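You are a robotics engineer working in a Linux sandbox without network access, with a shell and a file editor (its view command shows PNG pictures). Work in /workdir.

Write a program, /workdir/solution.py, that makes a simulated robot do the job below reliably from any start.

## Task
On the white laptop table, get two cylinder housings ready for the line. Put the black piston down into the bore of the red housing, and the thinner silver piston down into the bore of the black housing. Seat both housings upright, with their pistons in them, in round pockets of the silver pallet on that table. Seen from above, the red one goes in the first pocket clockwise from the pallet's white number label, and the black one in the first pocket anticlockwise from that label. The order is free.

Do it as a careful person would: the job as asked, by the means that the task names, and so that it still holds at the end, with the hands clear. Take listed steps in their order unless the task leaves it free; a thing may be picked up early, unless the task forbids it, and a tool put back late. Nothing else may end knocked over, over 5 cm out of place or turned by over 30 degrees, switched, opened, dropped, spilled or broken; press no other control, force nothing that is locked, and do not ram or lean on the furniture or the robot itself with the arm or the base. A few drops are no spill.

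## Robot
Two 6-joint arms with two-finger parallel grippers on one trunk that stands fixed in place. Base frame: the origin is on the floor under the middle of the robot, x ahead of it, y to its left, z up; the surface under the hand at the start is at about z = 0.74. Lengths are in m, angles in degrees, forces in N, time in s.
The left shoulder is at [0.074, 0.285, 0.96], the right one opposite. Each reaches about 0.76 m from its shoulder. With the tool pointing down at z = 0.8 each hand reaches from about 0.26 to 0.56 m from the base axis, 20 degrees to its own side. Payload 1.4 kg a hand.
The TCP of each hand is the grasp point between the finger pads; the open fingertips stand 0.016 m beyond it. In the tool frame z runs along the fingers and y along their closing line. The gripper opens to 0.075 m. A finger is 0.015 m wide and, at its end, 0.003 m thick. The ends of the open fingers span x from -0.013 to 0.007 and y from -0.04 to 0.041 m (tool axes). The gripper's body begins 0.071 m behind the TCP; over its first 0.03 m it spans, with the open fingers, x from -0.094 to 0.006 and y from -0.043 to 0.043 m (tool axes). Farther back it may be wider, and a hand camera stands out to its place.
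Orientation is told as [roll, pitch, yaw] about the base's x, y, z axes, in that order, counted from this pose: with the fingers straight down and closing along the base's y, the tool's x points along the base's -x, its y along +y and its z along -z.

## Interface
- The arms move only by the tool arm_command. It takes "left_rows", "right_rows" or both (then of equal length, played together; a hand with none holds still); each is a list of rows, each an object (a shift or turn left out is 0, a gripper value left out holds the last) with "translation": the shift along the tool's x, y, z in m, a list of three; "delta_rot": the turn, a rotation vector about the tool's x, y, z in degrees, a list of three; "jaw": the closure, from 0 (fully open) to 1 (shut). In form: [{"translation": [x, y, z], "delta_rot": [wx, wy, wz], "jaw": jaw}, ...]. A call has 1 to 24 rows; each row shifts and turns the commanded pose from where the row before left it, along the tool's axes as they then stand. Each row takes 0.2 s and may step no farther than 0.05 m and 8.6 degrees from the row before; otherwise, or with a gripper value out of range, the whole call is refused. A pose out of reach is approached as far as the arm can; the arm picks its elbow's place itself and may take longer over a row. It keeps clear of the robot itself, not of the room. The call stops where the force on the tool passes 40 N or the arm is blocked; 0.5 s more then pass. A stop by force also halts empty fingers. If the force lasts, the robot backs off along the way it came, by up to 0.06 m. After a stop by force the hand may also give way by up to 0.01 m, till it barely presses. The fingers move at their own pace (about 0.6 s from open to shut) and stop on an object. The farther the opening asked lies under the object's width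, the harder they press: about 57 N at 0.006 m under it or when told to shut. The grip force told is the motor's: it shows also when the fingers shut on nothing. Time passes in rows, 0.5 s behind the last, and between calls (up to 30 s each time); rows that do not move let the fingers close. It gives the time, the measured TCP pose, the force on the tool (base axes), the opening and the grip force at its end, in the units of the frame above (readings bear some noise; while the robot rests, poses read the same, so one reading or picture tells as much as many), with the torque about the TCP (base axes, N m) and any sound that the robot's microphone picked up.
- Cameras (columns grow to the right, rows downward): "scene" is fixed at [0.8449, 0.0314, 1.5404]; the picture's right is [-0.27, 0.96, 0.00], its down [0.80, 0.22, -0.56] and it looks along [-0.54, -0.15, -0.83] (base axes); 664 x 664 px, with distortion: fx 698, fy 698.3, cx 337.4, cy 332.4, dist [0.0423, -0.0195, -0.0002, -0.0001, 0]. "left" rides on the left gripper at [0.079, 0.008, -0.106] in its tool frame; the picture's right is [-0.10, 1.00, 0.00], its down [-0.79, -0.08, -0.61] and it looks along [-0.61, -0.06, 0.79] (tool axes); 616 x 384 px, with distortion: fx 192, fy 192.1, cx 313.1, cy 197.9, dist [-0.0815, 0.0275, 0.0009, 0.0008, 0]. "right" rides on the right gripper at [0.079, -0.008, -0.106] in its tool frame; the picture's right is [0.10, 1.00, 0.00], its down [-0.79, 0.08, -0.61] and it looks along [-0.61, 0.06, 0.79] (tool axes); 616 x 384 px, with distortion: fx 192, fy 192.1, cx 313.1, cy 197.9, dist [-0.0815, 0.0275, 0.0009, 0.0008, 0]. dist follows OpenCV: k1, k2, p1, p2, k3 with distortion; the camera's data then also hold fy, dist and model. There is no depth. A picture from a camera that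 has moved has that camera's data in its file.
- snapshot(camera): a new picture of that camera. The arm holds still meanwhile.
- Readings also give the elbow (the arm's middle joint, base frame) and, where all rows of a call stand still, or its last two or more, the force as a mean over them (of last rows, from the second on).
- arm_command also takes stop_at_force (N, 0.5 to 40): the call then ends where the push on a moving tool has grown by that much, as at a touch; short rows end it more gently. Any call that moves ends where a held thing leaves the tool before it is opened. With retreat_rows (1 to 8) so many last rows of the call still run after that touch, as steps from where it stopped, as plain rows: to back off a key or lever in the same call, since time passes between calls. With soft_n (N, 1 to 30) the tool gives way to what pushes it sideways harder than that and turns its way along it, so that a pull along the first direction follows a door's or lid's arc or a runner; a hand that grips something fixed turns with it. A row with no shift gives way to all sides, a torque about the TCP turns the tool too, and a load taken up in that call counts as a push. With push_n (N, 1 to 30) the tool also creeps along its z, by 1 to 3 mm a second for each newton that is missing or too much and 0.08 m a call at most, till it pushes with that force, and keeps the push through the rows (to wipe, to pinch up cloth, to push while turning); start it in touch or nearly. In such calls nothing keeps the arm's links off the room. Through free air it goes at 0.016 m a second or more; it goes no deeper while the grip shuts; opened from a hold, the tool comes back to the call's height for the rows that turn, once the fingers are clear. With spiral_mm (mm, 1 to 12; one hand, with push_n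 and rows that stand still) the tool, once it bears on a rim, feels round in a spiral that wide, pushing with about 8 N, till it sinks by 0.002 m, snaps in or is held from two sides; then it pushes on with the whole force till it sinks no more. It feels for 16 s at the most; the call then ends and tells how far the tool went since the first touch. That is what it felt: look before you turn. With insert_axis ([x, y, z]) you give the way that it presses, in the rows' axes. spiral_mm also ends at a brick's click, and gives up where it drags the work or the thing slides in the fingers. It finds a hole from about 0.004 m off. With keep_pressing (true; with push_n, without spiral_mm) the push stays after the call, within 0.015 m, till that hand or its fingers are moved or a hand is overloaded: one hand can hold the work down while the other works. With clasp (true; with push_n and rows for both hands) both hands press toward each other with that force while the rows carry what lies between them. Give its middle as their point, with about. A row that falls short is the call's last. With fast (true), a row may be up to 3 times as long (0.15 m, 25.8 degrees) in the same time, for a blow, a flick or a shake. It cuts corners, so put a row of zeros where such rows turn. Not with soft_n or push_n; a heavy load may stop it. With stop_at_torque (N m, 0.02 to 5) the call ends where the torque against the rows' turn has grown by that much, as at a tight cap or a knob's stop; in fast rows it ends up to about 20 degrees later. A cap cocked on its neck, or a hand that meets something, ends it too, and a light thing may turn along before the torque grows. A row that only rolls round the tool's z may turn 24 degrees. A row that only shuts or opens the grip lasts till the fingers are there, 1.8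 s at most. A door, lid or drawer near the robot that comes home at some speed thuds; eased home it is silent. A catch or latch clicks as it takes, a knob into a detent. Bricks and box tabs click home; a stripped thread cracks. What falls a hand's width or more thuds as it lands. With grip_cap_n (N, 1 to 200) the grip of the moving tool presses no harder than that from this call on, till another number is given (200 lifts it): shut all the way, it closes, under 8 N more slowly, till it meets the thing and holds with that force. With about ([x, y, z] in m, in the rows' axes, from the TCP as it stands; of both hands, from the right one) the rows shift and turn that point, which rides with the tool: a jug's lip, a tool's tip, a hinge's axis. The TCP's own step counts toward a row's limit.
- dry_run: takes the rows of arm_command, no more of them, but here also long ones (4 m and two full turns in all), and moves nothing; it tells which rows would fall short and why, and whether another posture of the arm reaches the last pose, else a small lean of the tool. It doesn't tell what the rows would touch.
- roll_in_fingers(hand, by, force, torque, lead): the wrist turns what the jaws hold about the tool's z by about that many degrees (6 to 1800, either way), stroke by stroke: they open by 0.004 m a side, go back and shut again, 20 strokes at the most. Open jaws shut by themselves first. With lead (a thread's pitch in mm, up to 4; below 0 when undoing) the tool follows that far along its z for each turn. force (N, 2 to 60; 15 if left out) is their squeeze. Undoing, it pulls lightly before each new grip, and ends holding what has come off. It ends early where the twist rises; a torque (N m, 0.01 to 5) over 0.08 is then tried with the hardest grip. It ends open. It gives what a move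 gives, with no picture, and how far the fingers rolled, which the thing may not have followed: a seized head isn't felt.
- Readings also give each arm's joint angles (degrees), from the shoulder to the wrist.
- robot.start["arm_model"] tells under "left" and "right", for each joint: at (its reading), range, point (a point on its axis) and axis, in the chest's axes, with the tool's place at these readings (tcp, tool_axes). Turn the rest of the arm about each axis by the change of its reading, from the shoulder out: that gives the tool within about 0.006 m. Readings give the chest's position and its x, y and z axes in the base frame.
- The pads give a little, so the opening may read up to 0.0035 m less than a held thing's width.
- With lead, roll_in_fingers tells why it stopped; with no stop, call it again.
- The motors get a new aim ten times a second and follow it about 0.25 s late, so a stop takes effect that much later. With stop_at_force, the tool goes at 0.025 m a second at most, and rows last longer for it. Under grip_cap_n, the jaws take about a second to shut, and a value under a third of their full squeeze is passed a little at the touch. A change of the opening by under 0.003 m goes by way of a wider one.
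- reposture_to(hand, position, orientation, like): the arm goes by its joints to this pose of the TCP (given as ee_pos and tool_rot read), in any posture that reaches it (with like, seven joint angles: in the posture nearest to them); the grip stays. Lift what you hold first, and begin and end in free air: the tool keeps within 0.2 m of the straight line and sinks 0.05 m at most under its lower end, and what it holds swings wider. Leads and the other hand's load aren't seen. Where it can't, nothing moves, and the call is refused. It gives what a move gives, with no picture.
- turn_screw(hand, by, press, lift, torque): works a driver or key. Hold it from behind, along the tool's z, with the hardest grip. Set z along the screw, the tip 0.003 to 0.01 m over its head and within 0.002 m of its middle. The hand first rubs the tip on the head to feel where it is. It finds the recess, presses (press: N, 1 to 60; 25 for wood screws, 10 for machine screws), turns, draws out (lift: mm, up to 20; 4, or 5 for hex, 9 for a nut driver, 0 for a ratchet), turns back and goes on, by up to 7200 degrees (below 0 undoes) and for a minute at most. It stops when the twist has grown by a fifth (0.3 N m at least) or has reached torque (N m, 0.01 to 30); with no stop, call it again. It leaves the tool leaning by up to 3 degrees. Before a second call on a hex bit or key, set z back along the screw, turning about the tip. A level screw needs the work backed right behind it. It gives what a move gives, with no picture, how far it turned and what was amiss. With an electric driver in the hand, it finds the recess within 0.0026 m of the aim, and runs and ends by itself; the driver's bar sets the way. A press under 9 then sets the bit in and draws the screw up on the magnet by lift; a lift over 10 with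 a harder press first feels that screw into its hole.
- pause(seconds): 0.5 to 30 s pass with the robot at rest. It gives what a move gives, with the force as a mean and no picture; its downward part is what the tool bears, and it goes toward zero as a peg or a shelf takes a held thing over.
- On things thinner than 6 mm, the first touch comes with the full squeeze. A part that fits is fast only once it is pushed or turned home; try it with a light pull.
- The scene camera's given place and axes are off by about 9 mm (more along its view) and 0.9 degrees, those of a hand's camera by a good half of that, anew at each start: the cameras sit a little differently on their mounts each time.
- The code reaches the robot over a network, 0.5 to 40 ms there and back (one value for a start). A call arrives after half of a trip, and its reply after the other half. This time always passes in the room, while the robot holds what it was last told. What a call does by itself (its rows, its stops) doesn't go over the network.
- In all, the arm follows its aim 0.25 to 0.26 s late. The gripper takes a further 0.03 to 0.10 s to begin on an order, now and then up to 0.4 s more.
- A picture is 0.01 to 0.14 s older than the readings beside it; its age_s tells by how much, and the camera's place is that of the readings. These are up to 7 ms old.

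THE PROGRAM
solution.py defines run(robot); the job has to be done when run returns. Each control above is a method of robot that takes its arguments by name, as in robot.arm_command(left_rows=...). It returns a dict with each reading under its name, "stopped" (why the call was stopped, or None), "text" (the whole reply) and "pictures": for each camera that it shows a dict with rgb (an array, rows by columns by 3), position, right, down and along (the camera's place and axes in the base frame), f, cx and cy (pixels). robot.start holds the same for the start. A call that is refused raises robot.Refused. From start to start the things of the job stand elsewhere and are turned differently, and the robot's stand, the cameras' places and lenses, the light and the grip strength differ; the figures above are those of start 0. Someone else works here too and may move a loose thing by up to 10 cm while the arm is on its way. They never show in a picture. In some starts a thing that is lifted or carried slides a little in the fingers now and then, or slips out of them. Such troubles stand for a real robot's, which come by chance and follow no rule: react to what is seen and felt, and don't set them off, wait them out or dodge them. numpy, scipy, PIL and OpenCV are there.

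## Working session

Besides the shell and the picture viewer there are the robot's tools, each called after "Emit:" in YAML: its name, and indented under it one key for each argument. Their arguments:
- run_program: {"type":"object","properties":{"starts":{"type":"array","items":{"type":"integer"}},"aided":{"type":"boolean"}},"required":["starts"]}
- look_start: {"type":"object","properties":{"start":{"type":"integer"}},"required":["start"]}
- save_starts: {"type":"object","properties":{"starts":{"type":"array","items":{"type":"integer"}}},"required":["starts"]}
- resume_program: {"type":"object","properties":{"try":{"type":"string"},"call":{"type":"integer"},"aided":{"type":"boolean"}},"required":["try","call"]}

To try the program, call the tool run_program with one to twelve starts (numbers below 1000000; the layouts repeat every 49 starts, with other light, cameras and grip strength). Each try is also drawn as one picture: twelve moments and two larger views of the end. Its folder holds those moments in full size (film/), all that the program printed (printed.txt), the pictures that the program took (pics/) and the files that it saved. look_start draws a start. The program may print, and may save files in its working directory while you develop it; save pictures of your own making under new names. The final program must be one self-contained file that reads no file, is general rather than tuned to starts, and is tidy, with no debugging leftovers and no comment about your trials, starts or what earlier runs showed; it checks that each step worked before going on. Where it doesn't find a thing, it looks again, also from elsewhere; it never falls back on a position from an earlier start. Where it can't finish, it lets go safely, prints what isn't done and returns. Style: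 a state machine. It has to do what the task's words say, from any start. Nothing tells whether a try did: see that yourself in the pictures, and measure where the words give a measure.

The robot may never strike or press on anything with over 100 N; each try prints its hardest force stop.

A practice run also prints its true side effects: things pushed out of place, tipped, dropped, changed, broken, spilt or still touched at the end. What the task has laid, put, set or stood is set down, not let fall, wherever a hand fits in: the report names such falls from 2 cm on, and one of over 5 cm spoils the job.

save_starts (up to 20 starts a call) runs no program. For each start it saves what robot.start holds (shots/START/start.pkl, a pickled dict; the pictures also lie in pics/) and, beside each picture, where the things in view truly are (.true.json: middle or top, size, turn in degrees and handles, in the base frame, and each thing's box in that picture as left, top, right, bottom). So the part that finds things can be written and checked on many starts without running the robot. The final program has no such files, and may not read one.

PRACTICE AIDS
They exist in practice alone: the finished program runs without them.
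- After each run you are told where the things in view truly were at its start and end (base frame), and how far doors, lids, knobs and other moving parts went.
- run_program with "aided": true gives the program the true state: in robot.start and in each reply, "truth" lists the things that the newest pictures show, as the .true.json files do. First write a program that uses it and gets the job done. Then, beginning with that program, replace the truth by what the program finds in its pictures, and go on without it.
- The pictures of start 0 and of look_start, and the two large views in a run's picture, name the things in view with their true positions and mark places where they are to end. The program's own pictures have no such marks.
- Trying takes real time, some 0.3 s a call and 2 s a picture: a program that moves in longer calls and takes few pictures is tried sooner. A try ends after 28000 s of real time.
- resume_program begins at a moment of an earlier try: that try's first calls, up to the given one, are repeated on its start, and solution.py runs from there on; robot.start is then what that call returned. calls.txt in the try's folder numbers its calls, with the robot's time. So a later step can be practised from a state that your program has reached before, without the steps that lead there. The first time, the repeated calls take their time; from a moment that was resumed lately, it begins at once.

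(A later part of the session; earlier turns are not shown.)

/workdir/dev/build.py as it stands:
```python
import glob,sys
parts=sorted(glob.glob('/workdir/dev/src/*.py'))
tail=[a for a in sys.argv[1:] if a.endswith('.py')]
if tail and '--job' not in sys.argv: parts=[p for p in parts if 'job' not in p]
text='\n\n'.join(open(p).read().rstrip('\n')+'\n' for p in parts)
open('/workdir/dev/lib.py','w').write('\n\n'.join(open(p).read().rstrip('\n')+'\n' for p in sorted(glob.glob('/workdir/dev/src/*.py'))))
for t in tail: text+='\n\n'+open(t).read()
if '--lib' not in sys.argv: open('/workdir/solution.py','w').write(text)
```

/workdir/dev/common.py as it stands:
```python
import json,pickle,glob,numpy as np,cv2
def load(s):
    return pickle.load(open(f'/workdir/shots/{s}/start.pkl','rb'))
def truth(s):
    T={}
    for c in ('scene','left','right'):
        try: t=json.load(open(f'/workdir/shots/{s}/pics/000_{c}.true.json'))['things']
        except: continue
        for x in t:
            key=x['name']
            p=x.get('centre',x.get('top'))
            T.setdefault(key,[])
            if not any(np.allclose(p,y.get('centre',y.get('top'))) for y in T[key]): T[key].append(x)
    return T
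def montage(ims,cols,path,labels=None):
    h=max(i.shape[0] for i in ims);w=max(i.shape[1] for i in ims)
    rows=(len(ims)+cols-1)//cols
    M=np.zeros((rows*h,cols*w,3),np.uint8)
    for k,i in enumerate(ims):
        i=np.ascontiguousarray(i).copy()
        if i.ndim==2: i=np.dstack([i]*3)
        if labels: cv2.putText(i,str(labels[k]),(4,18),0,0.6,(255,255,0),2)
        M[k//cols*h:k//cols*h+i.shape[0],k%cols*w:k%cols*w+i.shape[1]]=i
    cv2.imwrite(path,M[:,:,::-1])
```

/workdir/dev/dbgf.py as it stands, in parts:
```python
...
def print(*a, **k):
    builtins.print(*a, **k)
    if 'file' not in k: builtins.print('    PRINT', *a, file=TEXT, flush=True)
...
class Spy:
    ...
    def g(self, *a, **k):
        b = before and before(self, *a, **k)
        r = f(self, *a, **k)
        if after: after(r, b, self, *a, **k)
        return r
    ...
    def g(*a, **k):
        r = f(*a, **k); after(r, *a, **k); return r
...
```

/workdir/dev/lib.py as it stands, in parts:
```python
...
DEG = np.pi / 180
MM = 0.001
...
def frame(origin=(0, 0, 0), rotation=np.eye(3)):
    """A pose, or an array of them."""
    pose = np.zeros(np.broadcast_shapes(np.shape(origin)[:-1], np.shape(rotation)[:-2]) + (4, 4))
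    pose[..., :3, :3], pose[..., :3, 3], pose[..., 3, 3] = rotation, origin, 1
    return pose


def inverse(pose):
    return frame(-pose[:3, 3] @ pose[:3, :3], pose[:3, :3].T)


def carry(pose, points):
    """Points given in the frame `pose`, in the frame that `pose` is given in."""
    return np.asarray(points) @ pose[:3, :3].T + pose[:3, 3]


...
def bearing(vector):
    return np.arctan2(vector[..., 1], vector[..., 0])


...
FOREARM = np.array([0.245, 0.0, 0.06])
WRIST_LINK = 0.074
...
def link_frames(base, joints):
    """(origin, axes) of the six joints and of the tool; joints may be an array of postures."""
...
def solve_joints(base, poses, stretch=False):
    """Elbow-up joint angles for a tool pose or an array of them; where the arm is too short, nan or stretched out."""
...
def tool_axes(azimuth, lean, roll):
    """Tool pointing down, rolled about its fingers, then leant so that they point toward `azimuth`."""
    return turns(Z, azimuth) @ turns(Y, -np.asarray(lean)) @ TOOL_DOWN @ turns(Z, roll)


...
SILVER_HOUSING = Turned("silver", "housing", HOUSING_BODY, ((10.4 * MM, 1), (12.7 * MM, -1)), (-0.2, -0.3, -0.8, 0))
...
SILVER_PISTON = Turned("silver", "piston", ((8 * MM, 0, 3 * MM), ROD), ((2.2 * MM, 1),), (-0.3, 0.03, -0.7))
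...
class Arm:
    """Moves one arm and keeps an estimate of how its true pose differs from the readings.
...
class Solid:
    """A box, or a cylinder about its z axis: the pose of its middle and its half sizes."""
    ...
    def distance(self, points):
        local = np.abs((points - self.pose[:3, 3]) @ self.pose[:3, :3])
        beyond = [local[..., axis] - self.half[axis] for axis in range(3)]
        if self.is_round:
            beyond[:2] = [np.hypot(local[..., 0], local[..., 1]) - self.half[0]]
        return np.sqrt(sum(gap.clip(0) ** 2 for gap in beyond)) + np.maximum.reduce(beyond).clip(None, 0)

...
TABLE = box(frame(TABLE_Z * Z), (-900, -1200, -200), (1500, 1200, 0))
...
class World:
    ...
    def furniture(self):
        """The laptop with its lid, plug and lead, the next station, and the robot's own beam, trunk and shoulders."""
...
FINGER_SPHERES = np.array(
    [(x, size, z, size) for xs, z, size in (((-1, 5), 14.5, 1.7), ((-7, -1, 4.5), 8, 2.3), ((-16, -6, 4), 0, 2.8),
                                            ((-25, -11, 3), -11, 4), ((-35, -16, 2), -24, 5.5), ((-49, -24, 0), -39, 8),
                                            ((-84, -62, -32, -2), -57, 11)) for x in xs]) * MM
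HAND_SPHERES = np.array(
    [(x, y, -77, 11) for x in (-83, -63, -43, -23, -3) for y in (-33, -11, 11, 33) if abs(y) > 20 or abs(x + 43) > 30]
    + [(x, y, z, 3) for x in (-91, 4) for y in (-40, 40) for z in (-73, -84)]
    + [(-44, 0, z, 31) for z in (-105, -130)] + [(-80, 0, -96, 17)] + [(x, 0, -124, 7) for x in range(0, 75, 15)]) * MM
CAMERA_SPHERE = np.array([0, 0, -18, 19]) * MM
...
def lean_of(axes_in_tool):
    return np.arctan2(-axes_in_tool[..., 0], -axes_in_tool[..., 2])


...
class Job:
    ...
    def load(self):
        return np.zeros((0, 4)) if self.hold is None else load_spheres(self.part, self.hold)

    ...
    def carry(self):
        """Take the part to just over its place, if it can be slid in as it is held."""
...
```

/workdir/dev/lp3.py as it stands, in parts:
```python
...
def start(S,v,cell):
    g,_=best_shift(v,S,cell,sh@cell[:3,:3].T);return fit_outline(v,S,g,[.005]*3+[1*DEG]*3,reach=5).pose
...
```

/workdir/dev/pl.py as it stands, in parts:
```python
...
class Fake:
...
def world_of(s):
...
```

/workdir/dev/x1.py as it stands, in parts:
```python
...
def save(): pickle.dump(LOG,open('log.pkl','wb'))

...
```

```bash
cd /workdir/dev; cat src/30_shapes.py; cat pl.py g6.py lay.py
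```

```text
# ---------------------------------------------------------------- the things and their outlines

class Shape:
    """Something with an outline, and how its edges show."""
    channel = GREY              # the mix of colours in which they show best
    faint = 6.0                 # a step in brightness that is only half believed
    bleed = 0.0                 # pixels by which they seem to lie toward their bright side


@dataclass(frozen=True)
class Turned(Shape):
    """A turned part: cylinders (radius, foot, top) stacked on its z axis, and rings on its top face."""
    colour: str
    kind: str
    cylinders: tuple
    rings: tuple                # (radius, sign)
    shades: tuple               # of its sides, its ends and what lies in each ring, against the surroundings
    foot_sign: int = 1          # of the edges under its cylinders
    tilts: tuple = (22,)        # in degrees, at which it may lean on something

    def __str__(self):
        return f"{self.colour} {self.kind}"

    @property
    def shiny(self):
        return self.colour == "silver"

    @property
    def channel(self):
        return Y.astype(np.float32) if self.colour == "red" else GREY

    @property
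    def faint(self):
        return 3.0 if self.shiny else 6.0

    @property
    def clarity(self):
        """What its edges and shades usually score where it truly is."""
        return {"bright": 1.1, "silver": 1.3 if self.kind == "piston" else 1.1}.get(self.colour, 1.55)

    @property
    def bleed(self):
        return 0.35 if self.colour == "red" else 0.0

    @property
    def sunk(self):
        """A housing as it shows when a pocket may hide its foot."""
        (radius, _, top), *others = self.cylinders
        return self if others else replace(self, cylinders=((radius, Pallet.pocket_depth + MM, top),))

    @property
    def aloft(self):
        """The part as it shows in the hand, where a shiny one has no shadow at its foot."""
        return replace(self, foot_sign=0) if self.shiny else self

    @property
    def perched(self):
        """A piston as it shows on top of its housing: it may lean far, and a shiny one is bright against the black."""
        shape = replace(self, tilts=(15, 35, 55, 75))
        return replace(shape, colour="bright", rings=(), shades=(1.0, 1.0)) if self.shiny else shape

    @property
    def radius(self):
        return self.cylinders[0][0]

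    @property
    def height(self):
        return self.cylinders[-1][2]

    @property
    def grip_point(self):
        return (self.height - (10 * MM if self.kind == "housing" else 3 * MM)) * Z

    @property
    def grip_width(self):
        return 2 * self.cylinders[-1][0]

    @property
    def lying_tilt(self):
        (radius, _, disc_top), (top_radius, _, top) = self.cylinders[0], self.cylinders[-1]
        return 90 * DEG + np.arctan2(radius - top_radius, top - disc_top)

    def middle(self, pose):
        return carry(pose, 0.5 * self.height * Z)

    def lowest(self, pose):
        """Height of its lowest point."""
        rise = pose[2, 2]
        spread = np.sqrt(max(1 - rise ** 2, 0))
        return pose[2, 3] + min(z * rise - radius * spread for radius, *ends in self.cylinders for z in ends)

    def resting(self, place, axis, floor):
        """Its pose with the middle over a place, the axis as given and the lowest point on a floor."""
        pose = frame(np.array([*place[:2], 0]) - 0.5 * self.height * axis, upright_to(axis))
        return shifted(pose, (floor - self.lowest(pose)) * Z)

    def resting_axes(self):
        """The ways it can come to rest: upright, on its side, or leaning on something."""
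        tilts = [(0, 1), (self.lying_tilt, 16)] + [(tilt * DEG, 8 if tilt < 30 else 14) for tilt in self.tilts]
        return [np.sin(tilt) * heading(2 * np.pi * k / count) + np.cos(tilt) * Z
                for tilt, count in tilts for k in range(count)]

    def outline(self, eye):
        edges, distance = [], max(length(eye[:2]), 1e-6)
        for radius, foot, top in self.cylinders:
            for z, beyond in ((foot, eye[2] < foot), (top, eye[2] > top)):
                circle = ring(radius, z, int(12 + 1500 * radius), self.foot_sign if z == foot else 1)
                crease = beyond & (circle[:, 6:8] @ eye[:2] > radius)
                if self.shiny and z == top:
                    circle[:, 9] = np.where(crease, -1, 0)
                elif z == foot > 0 and not self.shiny:
                    continue
                edges.append(circle if self.shiny else circle[~crease])
            if distance > radius and top - foot > 5 * MM:
                for side in (-1, 1):
                    out = heading(np.arctan2(eye[1], eye[0]) + side * np.arccos(radius / distance))
                    count = int(600 * (top - foot) * distance / length(eye)) + 1
                    edges.append(line(radius * out + foot * Z, radius * out + top * Z, count, out, int(not self.shiny)))
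        edges += [ring(radius, self.height, int(8 + 1500 * radius), sign) for radius, sign in self.rings]
        edges = np.vstack(edges)
        edges[:, 9] *= -1 if self.colour == "bright" else 1
        return edges[~self.covers(edges[:, :3], eye)]

    def faces(self, eye):
        """The shade and the corners of each face that shows, the farthest first."""
        side, end, *inside = self.shades
        faces = []
        for radius, foot, top in sorted(self.cylinders, reverse=bool(eye[2] > self.cylinders[0][2])):
            faces.append((side, circles(radius, foot, top)))
            if not foot < eye[2] < top:
                faces.append((end, circles(radius, np.clip(eye[2], foot, top))))
        if eye[2] > self.height:
            faces += [(shade, circles(radius, self.height)) for (radius, _), shade in zip(self.rings, inside)][::-1]
        return faces

    def covers(self, points, eye):
        """Whether the part stands between each point and the eye."""
        rays, covered = eye - points, np.zeros(len(points), bool)
        rise = np.where(np.abs(rays[:, 2]) < 1e-9, 1e-9, rays[:, 2])
        closest = -np.sum(points[:, :2] * rays[:, :2], 1) / np.maximum(length(rays[:, :2]) ** 2, 1e-12)
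        for radius, foot, top in self.cylinders:
            ends = np.sort((np.array([[foot + 1e-5], [top - 1e-5]]) - points[:, 2]) / rise, 0).clip(0, 1)
            nearest = points + np.clip(closest, *ends)[:, None] * rays
            covered |= (ends[1] > ends[0]) & (length(nearest[:, :2]) < radius - 0.05 * MM)
        return covered

    def hide(self, view, pose):
        """Mark in a view what the part covers."""
        for radius, *ends in self.cylinders:
            view.hide(carry(pose, circles(radius + MM, *ends)))


HOUSING_BODY = ((19.9 * MM, 0, 25 * MM),)
BORE_FLOOR = 3 * MM
ROD = (4 * MM, 3 * MM, 24 * MM)
RED_HOUSING = Turned("red", "housing", HOUSING_BODY, ((10.4 * MM, 1), (12.7 * MM, -1)), (-1.0, -1.2, -1.5, -1.2))
BLACK_HOUSING = Turned("black", "housing", HOUSING_BODY, ((8.5 * MM, 1), (11.7 * MM, -1)), (-1.3, -1.9, -2.4, -1.3))
SILVER_HOUSING = Turned("silver", "housing", HOUSING_BODY, ((10.4 * MM, 1), (12.7 * MM, -1)), (-0.2, -0.3, -0.8, 0))
BLACK_PISTON = Turned("black", "piston", ((10 * MM, 0, 3 * MM), ROD), (), (-1.6, -1.6))
SILVER_PISTON = Turned("silver", "piston", ((8 * MM, 0, 3 * MM), ROD), ((2.2 * MM, 1),), (-0.3, 0.03, -0.7))
PARTS = (RED_HOUSING, BLACK_HOUSING, SILVER_HOUSING, BLACK_PISTON, SILVER_PISTON)


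@dataclass
class RodEnd(Shape):
    """What shows of a piston that is down in its bore."""
    piston: Turned
    channel, faint = np.float32([0.7, 0.2, 0.1]), 4.0

    def outline(self, eye):
        radius, _, top = ROD
        sign = -1 if self.piston.shiny else 1
        end = ring(radius, top, 20, sign)
        sides = [heading(bearing(eye) + side * 90 * DEG) for side in (-1, 1)]
        return np.vstack([end[end[:, 6:9] @ eye < 0]]
                         + [line(radius * out + top * Z, radius * out + (top - 6 * MM) * Z, 3, out, sign) for out in sides])


class Cell(Shape):
    """The fixed furniture, in a frame on the table under the end of the laptop's hinge.

    x runs along the hinge away from the laptop, y toward the front of the keyboard.
    """
    faint = 5.0
    table = np.array([[-570, -404], [410, -370], [385, 435], [-595, 401]]) * MM
    paper = np.array([[111, -298], [407, -288], [400, -77], [104, -87]]) * MM
    laptop = np.array([[-370, -12], [0, -12], [0, 250], [-370, 250]]) * MM
    laptop_height, table_thickness = 24 * MM, 28 * MM
    lead = np.array([[35, 162], [100, 167], [190, 182], [250, 187], [310, 181], [370, 159], [430, 118]]) * MM
    work_middle = np.array([180, 130, 0]) * MM

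    @classmethod
    def outline(cls, eye):
        laptop = polygon(cls.laptop, 5 * MM, 1)
        laptop = laptop[laptop[:, 1] > cls.laptop[0, 1] + MM]
        laptop[:, 2] = cls.laptop_height * (np.sum((eye - laptop[:, :3]) * laptop[:, 6:9], 1) < 0)
        table = polygon(cls.table, 8 * MM, -1)
        table = table[table[:, 0] > -0.1]
        underside = table[np.sum((eye - table[:, :3]) * table[:, 6:9], 1) > 0.1]
        underside[:, 2], underside[:, 9] = -cls.table_thickness, 0
        return np.vstack([laptop, table, underside, polygon(cls.paper, 5 * MM, -1)])


class Laptop(Shape):
    """The corner of the laptop as it shows from nearby, in the cell's frame."""
    faint = 10.0
    lid = frame(29 * MM * Z, turn(125 * DEG * X))       # y runs up the lid, z out of its back
    lid_faces = np.array([-5, 7]) * MM
    screen = np.array([[-15, 200, -3], [-15, 20, -3], [-120, 20, -3]]) * MM

    @classmethod
    def outline(cls, eye):
        beside, _, behind = carry(inverse(cls.lid), eye)
        lid = [line((0, 0.01, z), (0, 0.2, z), 40, out * Z if beside > 0 else X, 1)
               for z, out in zip(cls.lid_faces, (-1, 1)) if (beside > 0) != ((behind - z) * out > 0)]
        if behind < -0.01:
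            lid += [line(*cls.screen[:2], 36, X, -1), line(*cls.screen[1:], 24, -Y, -1)]
        rear, z = Cell.laptop[0, 1], MM if beside > 0 else Cell.laptop_height
        base = [line((0, rear + 4 * MM, z), (0, 0.13, z), 30, -Z if beside > 0 else X, 1)]
        if beside > 0.02 and eye[1] > 0:
            base.append(line((0, rear, 3 * MM), (0, rear, 21 * MM), 8, -Y, 1))
        return np.vstack([placed_outline(cls.lid, edges) for edges in lid] + base)


class Pallet(Shape):
    """The pallet's top face; its x axis points at the number label."""
    top_z = 0.781
    half_size = np.array([62, 88.5]) * MM
    pocket = np.array([34, 55.5]) * MM
    pocket_depth = 4 * MM
    edges = np.vstack(
        [ring(20.6 * MM, 0.25 * MM, 48, 1, (sx * 34 * MM, sy * 55.5 * MM)) for sx in (-1, 1) for sy in (-1, 1)]
        + [ring(4.1 * MM, 0, 12, 1, (sx * 11 * MM, sy * 72.5 * MM)) for sx in (-1, 1) for sy in (-1, 1)]
        + [ring(2.6 * MM, 0, 12, 1),
           polygon(np.array([[41, -23.2], [56.6, -23.2], [56.6, 27.2], [41, 27.2]]) * MM, 2 * MM, -1),
           polygon(np.array([[57.2, -71.3], [57.2, 71.3], [46.2, 82.3], [-46.2, 82.3], [-57.2, 71.3],
                             [-57.2, -71.3], [-46.2, -82.3], [46.2, -82.3]]) * MM, 4 * MM, 0)])

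    @classmethod
    def outline(cls, eye):
        return cls.edges


@dataclass
class Fingers(Shape):
    """The two fingers at a given opening, in the tool frame."""
    width: float
    faint = 8.0
    # One finger, with y counted outward from its pad: three corners of its back, three of its pad.
    corners = np.array([[6.8, 2.95, 15.4], [6.9, 7.65, -11.8], [7.2, 18.1, -37.3],
                        [-2.6, 0, 17.1], [-16.8, 0, 1.6], [-32.6, 0, -22.6]]) * MM

    def placed(self, points, side):
        return (points + 0.5 * self.width * Y) * [1, side, 1]

    def outline(self, eye):
        edges = []
        for side in (-1, 1):
            corners = self.placed(self.corners, side)
            for first, count, out in ((0, 12, 1), (1, 10, 1), (3, 5, -1), (4, 8, -1)):
                start, step = corners[first], corners[first + 1] - corners[first]
                edges.append(line(start + 0.12 * step, start + 0.85 * step, count, side * out * Y, 1))
            tip = corners[0] - side * 1.4 * MM * Y
            edges.append(line(tip - 0.3 * MM * Y, tip + 0.3 * MM * Y, 3, Z, 1))
        return np.vstack(edges)

    def hide(self, view, tool):
        """Mark in a hand camera's view what the fingers and the gripper's body cover."""
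        view.hide(carry(tool, grid([-94, 6], [-43, 43], [-100, -71]) * MM))
        root = np.array([[7, 32, -66], [7, 0, -66], [-75, 0, -66], [7, 0, -12]]) * MM
        tip = np.r_[self.corners[[0, 1, 3, 4]], [[6.7 * MM, 0, 15.3 * MM], root[3]]]
        for side, block in itertools.product((-1, 1), (tip, np.r_[self.corners[[1, 2, 4, 5]], root])):
            view.hide(carry(tool, self.placed(block, side)))
        view.hidden = cv2.dilate(view.hidden, np.ones((4, 4), np.uint8))
from d4 import *
class Fake:
    Refused=Exception
    def __init__(s,k): s.start=load(k)
def world_of(s):
    cam,cell,pal=C[s];T=truth(s);W=World();W.cell=shifted(room(T),.74*Z) if 'laptop lid' in T else cell
    if 'carrier pallet' in T: t=T['carrier pallet'][0];W.pallet=frame([*t['centre'][:2],.781],turn(t['yaw']*DEG*Z))
    else: W.pallet=levelled(pal,.781)
    v=View(load(s)['pictures']['scene'],cam)
    for p,t in true_parts(T).items():
        ax=Z
        if t['tilt']>8:
            f=search_part(v,p,np.array(t['centre']),.03,TABLE_Z,lambda p:True);ax=f.pose[:3,2]
        W.parts[p]=p.resting(t['centre'],ax,TABLE_Z)
    return W
def plan_all(s):
    W=world_of(s);R=Fake(s);arms=[Arm(R,'right'),Arm(R,'left')];o=f'{s:2d}';t0=time.time()
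    base=arms[s==38].base;order=sorted((RED_HOUSING,BLACK_HOUSING),key=lambda p:-length((W.seat(p)[:3,3]-base)[:2]))+[BLACK_PISTON,SILVER_PISTON]
    for p in order:
        for A in (arms[::-1] if s==38 else arms):
            P=Planner(A,W);g=P.grasp(p)
            if g: break
        o+=f" |{p.colour[0]}{p.kind[0]}{'L' if A.side=='left' else ''} "
        if not g: o+='NONE'
        else:
            pose=W.parts[p];T=g.tool(p,pose);H=squared_up(p,inverse(T)@pose);sl=P.slide(p,H);q=solve_joints(A.base,T)/DEG
            sk=np.arcsin(T[:3,1]@pose[:3,2])/DEG
            o+=f"c{g.cost:.1f} l{lean_of(H[:3,2])/DEG:.0f}"+(f" y{q[4]:.0f},{q[5]:.0f}" if abs(q[4])+abs(q[5])>30 else '')+(f" sk{sk:.0f}" if abs(sk)>3 else '')+(' b' if g.bite<.004 else '')
            if sl and sl.cost<DETOUR_COST+1: o+=(f" t{sl.tilt/DEG:.0f}" if round(sl.tilt/DEG) not in(8,20) else '')+(f" s{(sl.spin-sl.plane)/DEG:.0f}" if abs(sl.spin-sl.plane)>.1 else '')
            else: d=P.set_down(p,H);o+=f" DOWN t{tilt_of(d.pose)/DEG:.0f}"
        W.parts[p]=W.seat(p)
    print(o,f'{time.time()-t0:.0f}s',flush=True)
if __name__=='__main__':
    for s in (range(int(sys.argv[1]),49,2) if len(sys.argv)==2 else map(int,sys.argv[2:])): plan_all(s)
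from pl import *
from g5 import gaps
for s in map(int,sys.argv[1:]):
    W=world_of(s);R=Fake(s);part=SILVER_PISTON;pose=W.parts[part]
    if SILVER_HOUSING not in W.parts: W.parts[SILVER_HOUSING]=W.cell@frame([.052,-.05,0])
    for p in (RED_HOUSING,BLACK_HOUSING): W.parts[p]=W.seat(p)
    W.parts.pop(BLACK_PISTON,None)
    F=W.obstacles([part]);solids=[TABLE,F[0],F[1],Solid(W.parts[SILVER_HOUSING]@frame(.0125*Z),np.array([.02,.02,.0125]),True)];names=['table','base','lid','sh']
    print(s,(carry(inverse(W.cell),pose[:3,3])/MM).round())
    for side in (['left'] if s==38 else ['right']):
        A=Arm(R,side);P=Planner(A,W);t0=time.time()
        G=[P.grasp(part,6,False)];t1=time.time()
        if G[0].cost>12: G+=[P.bent_grasp(part,o) for o in (0,1)]
        for g in G:
            if not np.isfinite(g.cost): print('  none');continue
            T=np.array([g.tool(part,pose,k) for k in (2,1,0)]);q=solve_joints(A.base,T);Gp=gaps(A,solids,q,.024);m=np.min([x.min(0) for x in Gp.values()],0)
            mid=np.array([between(T[k],T[k+1],x) for k in (0,1) for x in np.linspace(0,1,12)]);mm=np.min([x.min() for x in gaps(A,solids,solve_joints(A.base,mid),.024).values()])
            H=inverse(T[0])@pose;on=P.onward(part,squared_up(part,H),6)
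            print(f'  c{g.cost:.1f} skew {np.arcsin(T[0,2,1])/DEG:.0f} lean {lean_of(T[0,2,:3])/DEG:.0f} pt',(carry(H,part.grip_point)/MM).round()[::2],'gaps',(m/MM).round(),round(mm/MM),'q',(q[0]/DEG).round().astype(int),' '.join(k+':'+names[int(x[:,0].argmin())] for k,x in Gp.items() if x[:,0].min()<m[0]+.003),
              'blind',P.blindness(T,part.middle(pose),.024).round(1),'far',((T[2]-T[0])[:3,3]@W.cell[:3,:3]/MM).round(),type(on).__name__[:2],on and round(on.cost))
        print('  ',round(t1-t0),round(time.time()-t1),'s',flush=True)
from common import *
np.set_printoptions(precision=3,suppress=True)
def C(x): return np.array(x.get('centre',x.get('top')))
pk=[]
names=set()
for s in range(49):
    T=truth(s); names|=set(T)
    if 'laptop lid' not in T: print(s,'no lid');continue
    lid=T['laptop lid'][0]; a=np.array(lid['axis'])[:2]; a/=np.linalg.norm(a); n=np.array([a[1],-a[0]]); e=np.array(lid['pivot'])[:2]+0.185*a
    o=[]
    for nm in ('small piston','small-bore housing','large-bore housing','large piston'):
        d=C(T[nm][0])[:2]-e; o.append('%4.0f,%4.0f'%(d@a*1000,d@n*1000))
    P=[C(T[nm][0])[:2] for nm in ('small piston','small-bore housing','large-bore housing','large piston')]+[C(x)[:2] for x in T['large-bore housing'][1:]]
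    D=np.linalg.norm(np.array(P)[:,None]-np.array(P)[None],axis=2)+np.eye(len(P))
    print(s,'lid',lid['now'],'end',e,'|'.join(o),'near',(D.min(1)*1000).astype(int)[:4])
    if 'carrier pallet' in T:
        p=T['carrier pallet'][0];y=np.radians(p['yaw']);R=np.array([[np.cos(y),np.sin(y)],[-np.sin(y),np.cos(y)]])
        pk.append(np.r_[R@(C(T['second pocket of pallet 04'][0])-C(p))[:2],R@(C(T['fourth pocket of pallet 04'][0])-C(p))[:2]])
print(np.mean(pk,0)*1000,np.std(pk,0)*1000,names)
```

```bash
cd /workdir/dev; python lay.py | cut -c1-140 | awk '{print $1,$6,$7,$8,$9,$10,$11,$12,$13,$14,$15,$16}' | head -52 | column -c 200; cat viz.py; ls ../shots/5 ../shots/5/pics
```

```text
from lib import *
from common import montage,load,truth
import pickle
np.set_printoptions(precision=2,suppress=True,linewidth=200)
def show(view,items,size=300,pad=8,gain=None,box=None):
    U=[];W=[]
    for shape,pose in items:
        e=shape.outline(carry(inverse(pose),view.eye));P,uv,n=in_picture(view,e,pose)
        off,st=nearest_steps(view.light@shape.channel,uv,n,e[:,9],1.5)
        U.append(uv);W.append(np.where(view.shows(uv),st**2/(st**2+shape.faint**2)/(1+(off/.375)**2),-1))
    uv=np.vstack(U);w=np.concatenate(W)
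    c=(uv.min(0)+uv.max(0))/2;h=(uv.max(0)-uv.min(0)).max()/2+pad
    if box: c,h=np.array(box[:2]),box[2]
    z=size/(2*h);lo=c-h
    im=cv2.warpAffine(view.rgb,np.float32([[z,0,-lo[0]*z],[0,z,-lo[1]*z]]),(size,size),flags=cv2.INTER_CUBIC).clip(0,255)
    im=(255*(im/255)**.6 if gain is None else np.clip(150+(im/(np.median(im.reshape(-1,3),0)+1)-1)*150*gain,0,255)).astype(np.uint8)
    for a,k in zip(uv,w): cv2.circle(im,tuple(((a-lo)*z*8).clip(-1e5,1e5).astype(int)),8,(0,255,0) if k>.3 else (255,0,0) if k>=0 else (0,0,255),-1,cv2.LINE_AA,3)
    return im

def view_of(e):
    v=View.__new__(View);vars(v).update(e['view']);v.rgb=e['rgb'].astype(np.float32);v.light=(v.rgb/255)**GAMMA;v.smoothed=functools.cache(lambda c:cv2.GaussianBlur(v.rgb@np.float32(c),(0,0),.8));return v
def log(run): return pickle.load(open(f'/workdir/runs/{run}/log.pkl','rb'))
NAMED={str(p):p for p in PARTS}
def looks(run): return [e for e in log(run) if e['k']=='look']
def tr(e,name,k=0):
    t=[t for t in e['truth'] if t['name']==name]
    return t[k] if len(t)>k else None
def restore(e):
    A=Arm.__new__(Arm);A.side=e['kind']
    if 'read' in e: A.read=e['read'];A.width=e['width'];A.mount=e['mount'];A.offsets=e['offsets'].copy();A.doubt=e['doubt'].copy();A.shoulder=e['shoulder']
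    W=World();W.cell=e['cell'];W.pallet=e['pallet'];W.parts={NAMED[k]:v for k,v in e['parts'].items()};W.placed={NAMED[k] for k in e['placed']}
    return A,W,view_of(e)
def true_part(e,part):
    ts=e['truth'] or []
    name={'black housing':'small-bore housing','black piston':'large piston','silver piston':'small piston'}.get(str(part),'large-bore housing')
    c=[t for t in ts if t['name']==name]
    if name=='large-bore housing':
        r=tr(e,'housing red')
        if r is None: return None if part==RED_HOUSING or len(c)!=1 else c[0]
        near=[t for t in c if length(np.subtract(t['centre'],r['top']))<.02]
        c=near if part==RED_HOUSING else [t for t in c if t not in near]
    return c[0] if c else None
../shots/5:
pics
start.pkl

../shots/5/pics:
000_left.json
000_left.png
000_left.true.json
000_right.json
000_right.png
000_right.true.json
000_scene.json
000_scene.png
000_scene.true.jsonbash: column: command not found
```

```bash
cd /workdir/dev; python - <<'E'
from PIL import Image
import glob
ims=[]
for s in (5,38,17):
    f=glob.glob(f'/workdir/shots/{s}/pics/*scene.png')[0]; ims.append(Image.open(f).convert('RGB'))
W=Image.new('RGB',(664*3,664))
for i,m in enumerate(ims): W.paste(m,(664*i,0))
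W.save('/tmp/a.png')
E
```

```text
(no output)
```

View /tmp/a.png

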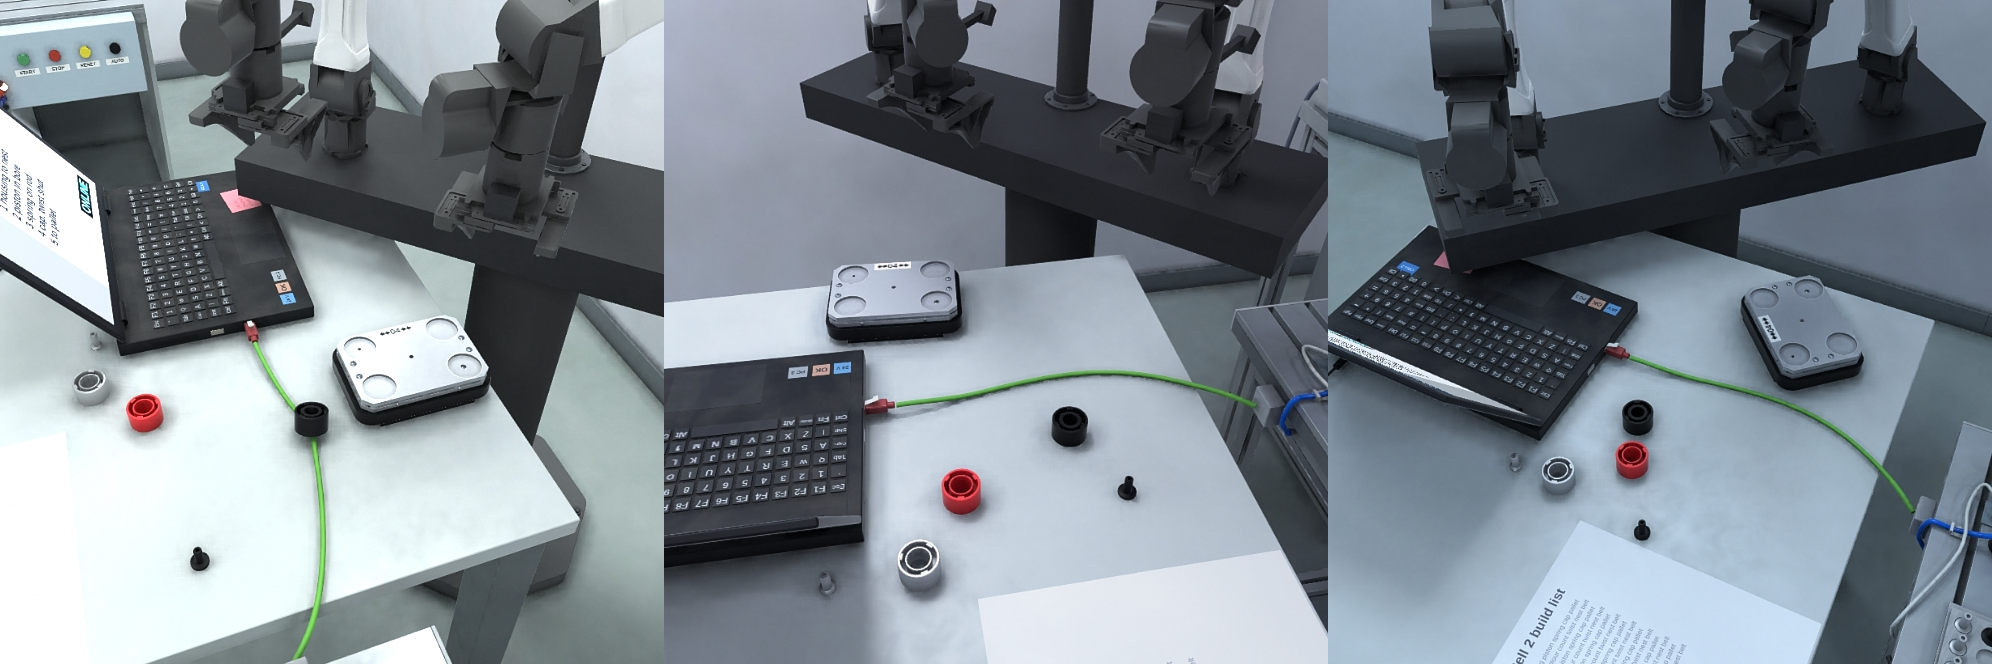

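```bash
cd /workdir/dev; python build.py --lib; cat g5.py; python lay.py | awk '{$2="";$3="";$4="";$5="";$6="";print}' | cut -d'|' -f1 | sed 's/  */ /g' | tr '\n' ';'; python - <<'E'
import pickle
s=pickle.load(open('/workdir/shots/5/start.pkl','rb'))
print(s['arm_model']['right'])
E
```

```text
from pl import *
import lib
from scipy.spatial.transform import Rotation as Ro
LOW=np.array([-140,-85,26,-88,-86,-118])*DEG;HIGH=np.array([140,115,170,88,86,118])*DEG
def gaps(A,solids,post,opening):
    links=link_frames(A.base,post)
    fingers = [(FINGER_SPHERES + [0, opening / 2, 0, 0]) * [1, side, 1, 1] for side in (-1, 1)]
    camera = np.r_[carry(A.mount, CAMERA_SPHERE[:3]), CAMERA_SPHERE[3]]
    forearm = [(x, 0, FOREARM[2], 0.038) for x in np.linspace(0, FOREARM[0], 9)]
    wrist = [(0, 0, 0, 0.042)] + [(WRIST_LINK, 0, z, 0.036) for z in (0, 0.03, 0.058)]
    groups={'fing':(links[-1],np.vstack(fingers)),'body':(links[-1],HAND_SPHERES),'cam':(links[-1],camera[None]),'fore':(links[2],np.array(forearm)),'wrist':(links[3],np.array(wrist))}
    return {k:np.array([(s.distance(o[:,None]+sp[:,:3]@ax.swapaxes(1,2))-sp[:,3]).min(1) for s in solids]) for k,((o,ax),sp) in groups.items()}
def tools(pose,Rs,px,bite,below=4*MM): return frame(carry(pose,(24*MM-below)*Z)-Rs@np.array([px,0,16*MM-bite]),Rs)
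if __name__=='__main__':
  rng=np.random.default_rng(0);R0=Ro.random(200000,random_state=0).as_matrix();R0=R0[R0[:,2,2]<-.05]
  for s in map(int,sys.argv[1:]):
    W=world_of(s);R=Fake(s);A=Arm(R,'left' if s==38 else 'right');part=SILVER_PISTON;pose=W.parts[part]
    F=W.furniture();solids=[TABLE,F[0],F[1],Solid(W.parts[SILVER_HOUSING]@frame(.0125*Z),np.array([.02,.02,.0125]),True)];names=['table','base','lid','sh']
    print(s,(carry(inverse(W.cell),pose[:3,3])/MM).round())
    for lim in (8,16,25,35,45):
        Rs=R0
        for it in range(5):
            Rs=Rs[np.abs(Rs[:,2,1])<np.sin(lim*DEG)];T=tools(pose,Rs,0,4*MM);q=solve_joints(A.base,T);ok=((q>LOW)&(q<HIGH)).all(1);q,T,Rs=q[ok],T[ok],Rs[ok]
            if not len(q): break
            G=gaps(A,solids,q,.02);m=np.min([g.min(0)-(.004 if k in('fore','wrist') else 0) for k,g in G.items()],0);top=np.argsort(-m)[:30];i=top[0]
            Rs=np.r_[Rs[top],(Ro.from_rotvec(rng.normal(0,.05/(it+1),(1500,3))).as_matrix()@np.repeat(Rs[top],50,0)[:1500] if len(top)==30 else Rs[top])]
        if not len(q): print('  none');continue
        z=T[i,:3,2]@W.cell[:3,:3]
        print(f'  skew {np.arcsin(T[i,2,1])/DEG:.0f} lean {lean_of(T[i,2,:3])/DEG:.0f} gap {m[i]/MM:.0f} tilt {np.arccos(-z[2])/DEG:.0f} toward {bearing(z)/DEG:.0f} q',(q[i]/DEG).round(),{k:(names[int(g[:,i].argmin())],int(g[:,i].min()/MM)) for k,g in G.items() if g[:,i].min()<m[i]+.006},'cam',(carry(inverse(W.cell),(T[i]@A.mount)[:3,3])/MM).round(),flush=True)
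0 -0.409] 77, -23;1 -0.339] 114, -30;2 -0.374] 142, 42;3 -0.374] 97, 64;4 -0.409] 154, 22;5 -0.409] -31, 41;6 -0.409] 40, -5;7 -0.339] 67, -25;8 -0.374] 15, 101;9 -0.374] 136, -50;10 -0.374] 162, -24;11 -0.339] 102, -50;12 -0.409] 176, -69;13 -0.445] 110, 31;14 -0.409] 30, -59;15 -0.339] 59, 109;16 -0.445] 118, -45;17 -0.374] -7, 55;18 -0.409] 33, 1;19 -0.374] 74, -5;20 -0.339] 62, 2;21 -0.374] 94, -41;22 -0.409] 71, -20;23 -0.374] 47, -10;24 -0.409] 100, -26;25 -0.339] 54, -64;26 -0.339] 151, 34;27 -0.445] 126, -2;28 -0.374] 114, -4;29 -0.409] 86, 7;30 -0.339] 133, 23;31 -0.409] 79, -45;32 -0.374] 73, -13;33 -0.339] 158, 27;34 -0.445] 147, -67;35 -0.409] 90, -37;36 -0.409] 124, -22;37 -0.374] 53, 1;38 ;39 -0.409] 131, 10;40 -0.374] 180, 13;41 -0.339] 135, -62;42 -0.339] -3, 63;43 -0.409] -20, 78;44 -0.339] 50, 96;45 -0.409] 134, 16;46 -0.409] -20, 80;47 -0.339] -31, 77;48 -0.374] 129, -61;[ 0.44 0.386 0.409] {'network plug tab', 'emergency stop', 'housing red', 'air shut-off valve', 'charging lead', 'network lead', 'paper sheet', 'small piston', 'large-bore housing', 'second pocket of pallet 04', 'carrier pallet', 'air pressure knob', 'charging plug', 'network plug', 'large piston', 'main switch', 'teaching pin', 'fourth pocket of pallet 04', 'housing black', 'laptop lid', 'laptop', 'small-bore housing'};{'at': [1.07, -5.69, 0.0, 111.8, 73.82, 89.67, 1.09], 'range': [[-148.0, 173.0], [-88.0, 118.0], [0.0, 0.0], [2.0, 175.0], [-88.0, 88.0], [2.0, 178.0], [-118.0, 118.0]], 'point': [[0.06, -0.3, -0.0409], [0.08, -0.2996, 0.0], [0.08, -0.2996, 0.0], [0.0538, -0.3001, 0.2627], [0.3058, -0.2954, 0.2524], [0.3454, -0.2946, 0.1784], [0.3059, -0.2952, 0.1431]], 'axis': [[0.0, 0.0, 1.0], [-0.0187, 0.9998, 0.0], [0.0, 0.0, 0.0], [-0.0187, 0.9998, 0.0], [-0.0187, 0.9998, 0.0], [-0.9998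, -0.0187, -0.0012], [0.0011, 0.0058, -1.0]], 'slides': [False, False, False, False, False, False, False], 'tcp': [0.2621, -0.2944, 0.012], 'tool_axes': [[-1.0, 0.0002, -0.0011], [0.0002, 1.0, 0.0058], [0.0011, 0.0058, -1.0]]}
```

```bash
cd /workdir/dev; cat > g8.py <<'E'
from pl import *
import lib
LOW=np.array([-140,-85,26,-87,-84,-117])*DEG;HIGH=np.array([140,115,170,87,84,117])*DEG
names=['table','base','lid','sh']
def gaps(A,solids,post,opening):
    links=link_frames(A.base,post);o,ax=links[-1];out={}
    F=FINGER_SPHERES
    pts=np.concatenate([(F[None,:,:3]+opening[:,None,None]/2*Y)*[1,s,1] for s in(-1,1)],1);rad=np.r_[F[:,3],F[:,3]]
    P=o[:,None]+pts@ax.swapaxes(1,2)
    out['fing']=np.array([(s.distance(P)-rad).min(1) for s in solids])
    camera = np.r_[carry(A.mount, CAMERA_SPHERE[:3]), CAMERA_SPHERE[3]]
    forearm = [(x, 0, FOREARM[2], 0.048) for x in np.linspace(0, FOREARM[0], 9)]
    wrist = [(0, 0, 0, 0.046)] + [(WRIST_LINK, 0, z, 0.036) for z in (0, 0.03, 0.058)]
    for k,((o,ax),sp) in {'body':(links[-1],HAND_SPHERES),'cam':(links[-1],camera[None]),'fore':(links[2],np.array(forearm)),'wrist':(links[3],np.array(wrist))}.items():
        out[k]=np.array([(s.distance(o[:,None]+sp[:,:3]@ax.swapaxes(1,2))-sp[:,3]).min(1) for s in solids])
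    return out
def setup(s,sh=True):
    W=world_of(s);R=Fake(s);A=Arm(R,'left' if s==38 else 'right')
    if SILVER_HOUSING not in W.parts: W.parts[SILVER_HOUSING]=W.cell@frame([.052,-.05,0])
    F=W.furniture();solids=[TABLE,F[0],F[1]]+[Solid(W.parts[SILVER_HOUSING]@frame(.0125*Z),np.array([.02,.02,.0125]),True)]*sh
    return W,A,solids
def optimise(f,low,high,n=30000,its=22,seed=0):
    rng=np.random.default_rng(seed);c=rng.uniform(low,high,(n,len(low)))
    for sp in np.geomspace(.15,.005,its):
        v=f(c);o=np.argsort(-v)[:25];best=c[o[0]],v[o[0]]
        c=np.r_[c[o],(rng.choice(c[o],500)+rng.normal(0,sp,(500,len(low)))*(high-low)*(rng.random((500,len(low)))<.6)).clip(low,high)]
    return best
def evaluate(A,solids,T,op,tip_table=0):
    q=solve_joints(A.base,T);ok=((q>LOW)&(q<HIGH)).all(1);v=np.full(len(T),-1.)
    G=gaps(A,solids,q[ok],op[ok]);G['fing'][0]+=tip_table
    v[ok]=np.min([g.min(0) for g in G.values()],0);return v,q,G
def tell(W,A,solids,T,op,tt=0):
    v,q,G=evaluate(A,solids,T,op,tt);z=T[0,:3,2]@W.cell[:3,:3]
    return f'gap {v[0]/MM:.0f} op {op[0]/MM:.0f} skew {np.arcsin(T[0,2,1])/DEG:.0f} lean {lean_of(T[0,2,:3])/DEG:.0f} tilt {np.arccos(-z[2])/DEG:.0f} to {bearing(z)/DEG:.0f} y-> {bearing(T[0,:3,1]@W.cell[:3,:3])/DEG:.0f} q {(q[0]/DEG).round().astype(int)} '+' '.join(f'{k}:{names[int(g[:,0].argmin())]}' for k,g in G.items() if g[:,0].min()<v[0]+.002)
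if __name__=='__main__':
  for s in map(int,sys.argv[1:]):
    for sh in (True,False):
        W,A,solids=setup(s,sh);pose=W.parts[SILVER_PISTON];c=carry(inverse(W.cell),pose[:3,3]);print(s,sh,(c/MM).round(),'base',(carry(inverse(W.cell),A.base)/MM).round())
        for name,op,maxskew in(('grip24',.024,90),('grip16',.016,90),('grip24 skew<25',.024,25)):
            def T_of(c):
                ax=tool_axes(*c[:,:3].T);return frame(carry(pose,.021*Z)-ax@np.array([0,0,.012]),ax)
            f=lambda c:evaluate(A,solids,T_of(c),np.full(len(c),op))[0]-(np.abs(T_of(c)[:,2,1])>np.sin(maxskew*DEG))
            b,v=optimise(f,np.radians([-200,0,-200]),np.radians([200,85,200]));print('  ',name,tell(W,A,solids,T_of(b[None]),np.array([op])),flush=True)
        for name,d in(('tip -x',[-14,0,9]),('tip +y',[0,14,9]),('tip -x+y',[-10,10,9])):
            def T_of(c):
                ax=tool_axes(*c[:,:3].T);tip=np.c_[np.full(len(c),.002),np.sign(c[:,3])*(np.abs(c[:,3])/2+.0015),np.full(len(c),.016)]
                return frame(carry(W.cell,carry(inverse(W.cell),pose[:3,3])+np.array(d)*MM)-(ax@tip[...,None])[...,0],ax)
            f=lambda c:evaluate(A,solids,T_of(c),np.abs(c[:,3]),.012)[0]
            b,v=optimise(f,np.r_[np.radians([-200,0,-200]),-.075],np.r_[np.radians([200,85,200]),.075]);print('  ',name,np.sign(b[3]),tell(W,A,solids,T_of(b[None]),np.abs(b[3:]),.012),flush=True)
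E
(python g8.py 5 > /tmp/o5.txt &  python g8.py 38 > /tmp/o38.txt; wait); cat /tmp/o5.txt /tmp/o38.txt
```

```text
5 True [-31. -41.   0.] base [-232.  366.  220.]
   grip24 gap -5 op 24 skew -39 lean -40 tilt 53 to -151 y-> 82 q [ -2  88  29  83  50 -14] fing:sh
   grip16 gap -4 op 16 skew -35 lean -42 tilt 52 to -151 y-> 86 q [ -2  87  31  82  50 -18] fing:table body:table
   grip24 skew<25 gap -7 op 24 skew -14 lean 58 tilt 59 to -121 y-> -22 q [ -4  46 106   3  55  44] fing:lid
   tip -x -1.0 gap 7 op 74 skew 21 lean -39 tilt 44 to -177 y-> 116 q [ -4  76  49  87  32 -71] fing:base body:lid
   tip +y -1.0 gap 3 op 75 skew 22 lean -24 tilt 32 to 164 y-> 115 q [ -6  72  48  87  17 -74] fing:lid cam:lid
   tip -x+y -1.0 gap 4 op 75 skew 19 lean -38 tilt 42 to -180 y-> 113 q [ -3  76  49  87  29 -67] fing:lid
5 False [-31. -41.   0.] base [-232.  366.  220.]
   grip24 gap -5 op 24 skew -39 lean -40 tilt 53 to -151 y-> 82 q [ -2  89  27  85  50 -13] fing:lid
   grip16 gap -4 op 16 skew -69 lean -23 tilt 70 to -143 y-> 62 q [ 0 93 26 86 68 18] fing:lid body:table
   grip24 skew<25 gap -7 op 24 skew -14 lean 58 tilt 59 to -121 y-> -22 q [ -4  46 106   3  55  44] fing:lid
   tip -x -1.0 gap 7 op 75 skew 20 lean -40 tilt 44 to -177 y-> 115 q [ -3  77  49  87  32 -70] fing:lid
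   tip +y -1.0 gap 3 op 75 skew 22 lean -24 tilt 32 to 164 y-> 115 q [ -6  72  48  87  17 -74] fing:lid cam:lid
   tip -x+y -1.0 gap 4 op 75 skew 19 lean -38 tilt 42 to -180 y-> 113 q [ -3  76  49  87  29 -67] fing:lid
38 True [-37. -59.   0.] base [507. 431. 220.]
   grip24 gap -3 op 24 skew -63 lean 24 tilt 65 to -151 y-> 3 q [  3  93  26  -3  18 -69] fing:lid body:sh
   grip16 gap -2 op 16 skew -62 lean 29 tilt 65 to -150 y-> -2 q [  3  92  29  -5  17 -67] fing:lid body:sh
   grip24 skew<25 gap -9 op 24 skew 12 lean 60 tilt 61 to -144 y-> -60 q [-4 88 26  5  5 16] fing:lid cam:table
   tip -x 1.0 gap -2 op 75 skew -50 lean 65 tilt 74 to -156 y-> -46 q [  1  93  26 -12  22 -46] fing:lid cam:table
   tip +y 1.0 gap 8 op 75 skew -36 lean 56 tilt 63 to -156 y-> -44 q [ -1  86  30   1  18 -31] fing:sh body:lid cam:table
   tip -x+y 1.0 gap 6 op 75 skew -46 lean 60 tilt 69 to -157 y-> -45 q [  0  90  29  -6  22 -41] fing:lid body:lid cam:table
38 False [-37. -59.   0.] base [507. 431. 220.]
   grip24 gap 4 op 24 skew -67 lean -16 tilt 68 to -154 y-> 43 q [  4  96  26  -8  22 -87] fing:lid body:table
   grip16 gap 5 op 16 skew -72 lean -1 tilt 72 to -154 y-> 26 q [  4  97  26 -14  24 -82] fing:lid body:table
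   grip24 skew<25 gap -9 op 24 skew 12 lean 60 tilt 61 to -144 y-> -60 q [-4 88 26  5  5 16] fing:lid cam:table
   tip -x 1.0 gap -1 op 0 skew -71 lean 1 tilt 71 to -149 y-> 30 q [  2  98  27 -14  17 -84] fing:lid body:table
   tip +y 1.0 gap 11 op 75 skew -47 lean 58 tilt 69 to -163 y-> -48 q [  2  91  26  -2  29 -40] fing:lid body:lid cam:table
   tip -x+y 1.0 gap 6 op 75 skew -50 lean 61 tilt 72 to -160 y-> -47 q [  1  92  26  -8  26 -45] fing:lid cam:table
```

```bash
cd /workdir/dev; sed -i "s/A=Arm(R,'left' if s==38 else 'right')/A=Arm(R,os.environ.get('SIDE','left' if s==38 else 'right'))/; s/^import lib/import lib,os/" g8.py; (SIDE=right python g8.py 38 > /tmp/o38.txt &  python g8.py 17 47 | grep -A6 True > /tmp/o5.txt; wait); cat /tmp/o38.txt /tmp/o5.txt
```

```text
38 True [-37. -59.   0.] base [ 73. 845. 220.]
17 True [ -7. -55.   0.] base [-231.  316.  220.]
   grip24 gap 8 op 24 skew -1 lean -17 tilt 17 to 157 y-> 65 q [-10  79  28  87   8 -27] fing:sh body:lid
   grip16 gap 8 op 16 skew -45 lean 8 tilt 45 to -156 y-> 12 q [-3 81 32 87 42 36] fing:lid
   grip24 skew<25 gap 8 op 24 skew -1 lean -17 tilt 17 to 157 y-> 65 q [-10  79  28  87   8 -27] fing:sh body:lid
   tip -x -1.0 gap 10 op 0 skew -46 lean 9 tilt 47 to -156 y-> 12 q [-3 80 38 82 43 36] fing:sh body:lid
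   tip +y 1.0 gap 12 op 0 skew -39 lean 17 tilt 42 to -163 y-> -8 q [-4 79 36 87 37 52] fing:lid
   tip -x+y -1.0 gap 10 op 75 skew -2 lean -22 tilt 22 to 157 y-> 62 q [ -5  79  35  87   9 -18] fing:sh body:lid
--
47 True [-31. -77.   0.] base [-228.  266.  220.]
   grip24 gap 14 op 24 skew -13 lean -29 tilt 31 to 174 y-> 61 q [ -6  77  40  87  21 -13] fing:table body:lid
   grip16 gap 14 op 16 skew -14 lean -28 tilt 31 to 175 y-> 61 q [ -6  77  40  87  21 -12] fing:table body:lid
   grip24 skew<25 gap 14 op 24 skew -13 lean -29 tilt 31 to 174 y-> 61 q [ -6  77  40  87  21 -13] fing:table body:lid
   tip -x 1.0 gap 19 op 6 skew -31 lean -22 tilt 38 to -178 y-> 40 q [-8 79 40 87 29 13] fing:table body:lid
   tip +y 1.0 gap 18 op 26 skew -22 lean -26 tilt 34 to 176 y-> 50 q [-7 78 40 87 24  1] fing:lid body:lid
   tip -x+y 1.0 gap 17 op 5 skew -24 lean -28 tilt 36 to 178 y-> 51 q [-6 79 41 87 26  2] fing:lid body:lid/workdir/dev/g8.py:34: RuntimeWarning: invalid value encountered in cast
  return f'gap {v[0]/MM:.0f} op {op[0]/MM:.0f} skew {np.arcsin(T[0,2,1])/DEG:.0f} lean {lean_of(T[0,2,:3])/DEG:.0f} tilt {np.arccos(-z[2])/DEG:.0f} to {bearing(z)/DEG:.0f} y-> {bearing(T[0,:3,1]@W.cell[:3,:3])/DEG:.0f} q {(q[0]/DEG).round().astype(int)} '+' '.join(f'{k}:{names[int(g[:,0].argmin())]}' for k,g in G.items() if g[:,0].min()<v[0]+.002)
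Traceback (most recent call last):
  File "/workdir/dev/g8.py", line 43, in <module>
    b,v=optimise(f,np.radians([-200,0,-200]),np.radians([200,85,200]));print('  ',name,tell(W,A,solids,T_of(b[None]),np.array([op])),flush=True)
                                                                                       ~~~~^^^^^^^^^^^^^^^^^^^^^^^^^^^^^^^^^^^^^^^^^
  File "/workdir/dev/g8.py", line 34, in tell
    return f'gap {v[0]/MM:.0f} op {op[0]/MM:.0f} skew {np.arcsin(T[0,2,1])/DEG:.0f} lean {lean_of(T[0,2,:3])/DEG:.0f} tilt {np.arccos(-z[2])/DEG:.0f} to {bearing(z)/DEG:.0f} y-> {bearing(T[0,:3,1]@W.cell[:3,:3])/DEG:.0f} q {(q[0]/DEG).round().astype(int)} '+' '.join(f'{k}:{names[int(g[:,0].argmin())]}' for k,g in G.items() if g[:,0].min()<v[0]+.002)
                                                                                                                                                                                                                                                                  ~~~~~~~~^^^^^^^^^^^^^^^^^^^^^^^^^^^^^^^^^^^^^^^^^^^^^^^^^^^^^^^^^^^^^^^^^^^^^^^^^^^^^^^^^^^^^
  File "/workdir/dev/g8.py", line 34, in <genexpr>
    return f'gap {v[0]/MM:.0f} op {op[0]/MM:.0f} skew {np.arcsin(T[0,2,1])/DEG:.0f} lean {lean_of(T[0,2,:3])/DEG:.0f} tilt {np.arccos(-z[2])/DEG:.0f} to {bearing(z)/DEG:.0f} y-> {bearing(T[0,:3,1]@W.cell[:3,:3])/DEG:.0f} q {(q[0]/DEG).round().astype(int)} '+' '.join(f'{k}:{names[int(g[:,0].argmin())]}' for k,g in G.items() if g[:,0].min()<v[0]+.002)
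                                                                                                                                                                                                                                                                                                                                        ~^^^^^
IndexError: index 0 is out of bounds for axis 1 with size 0
```

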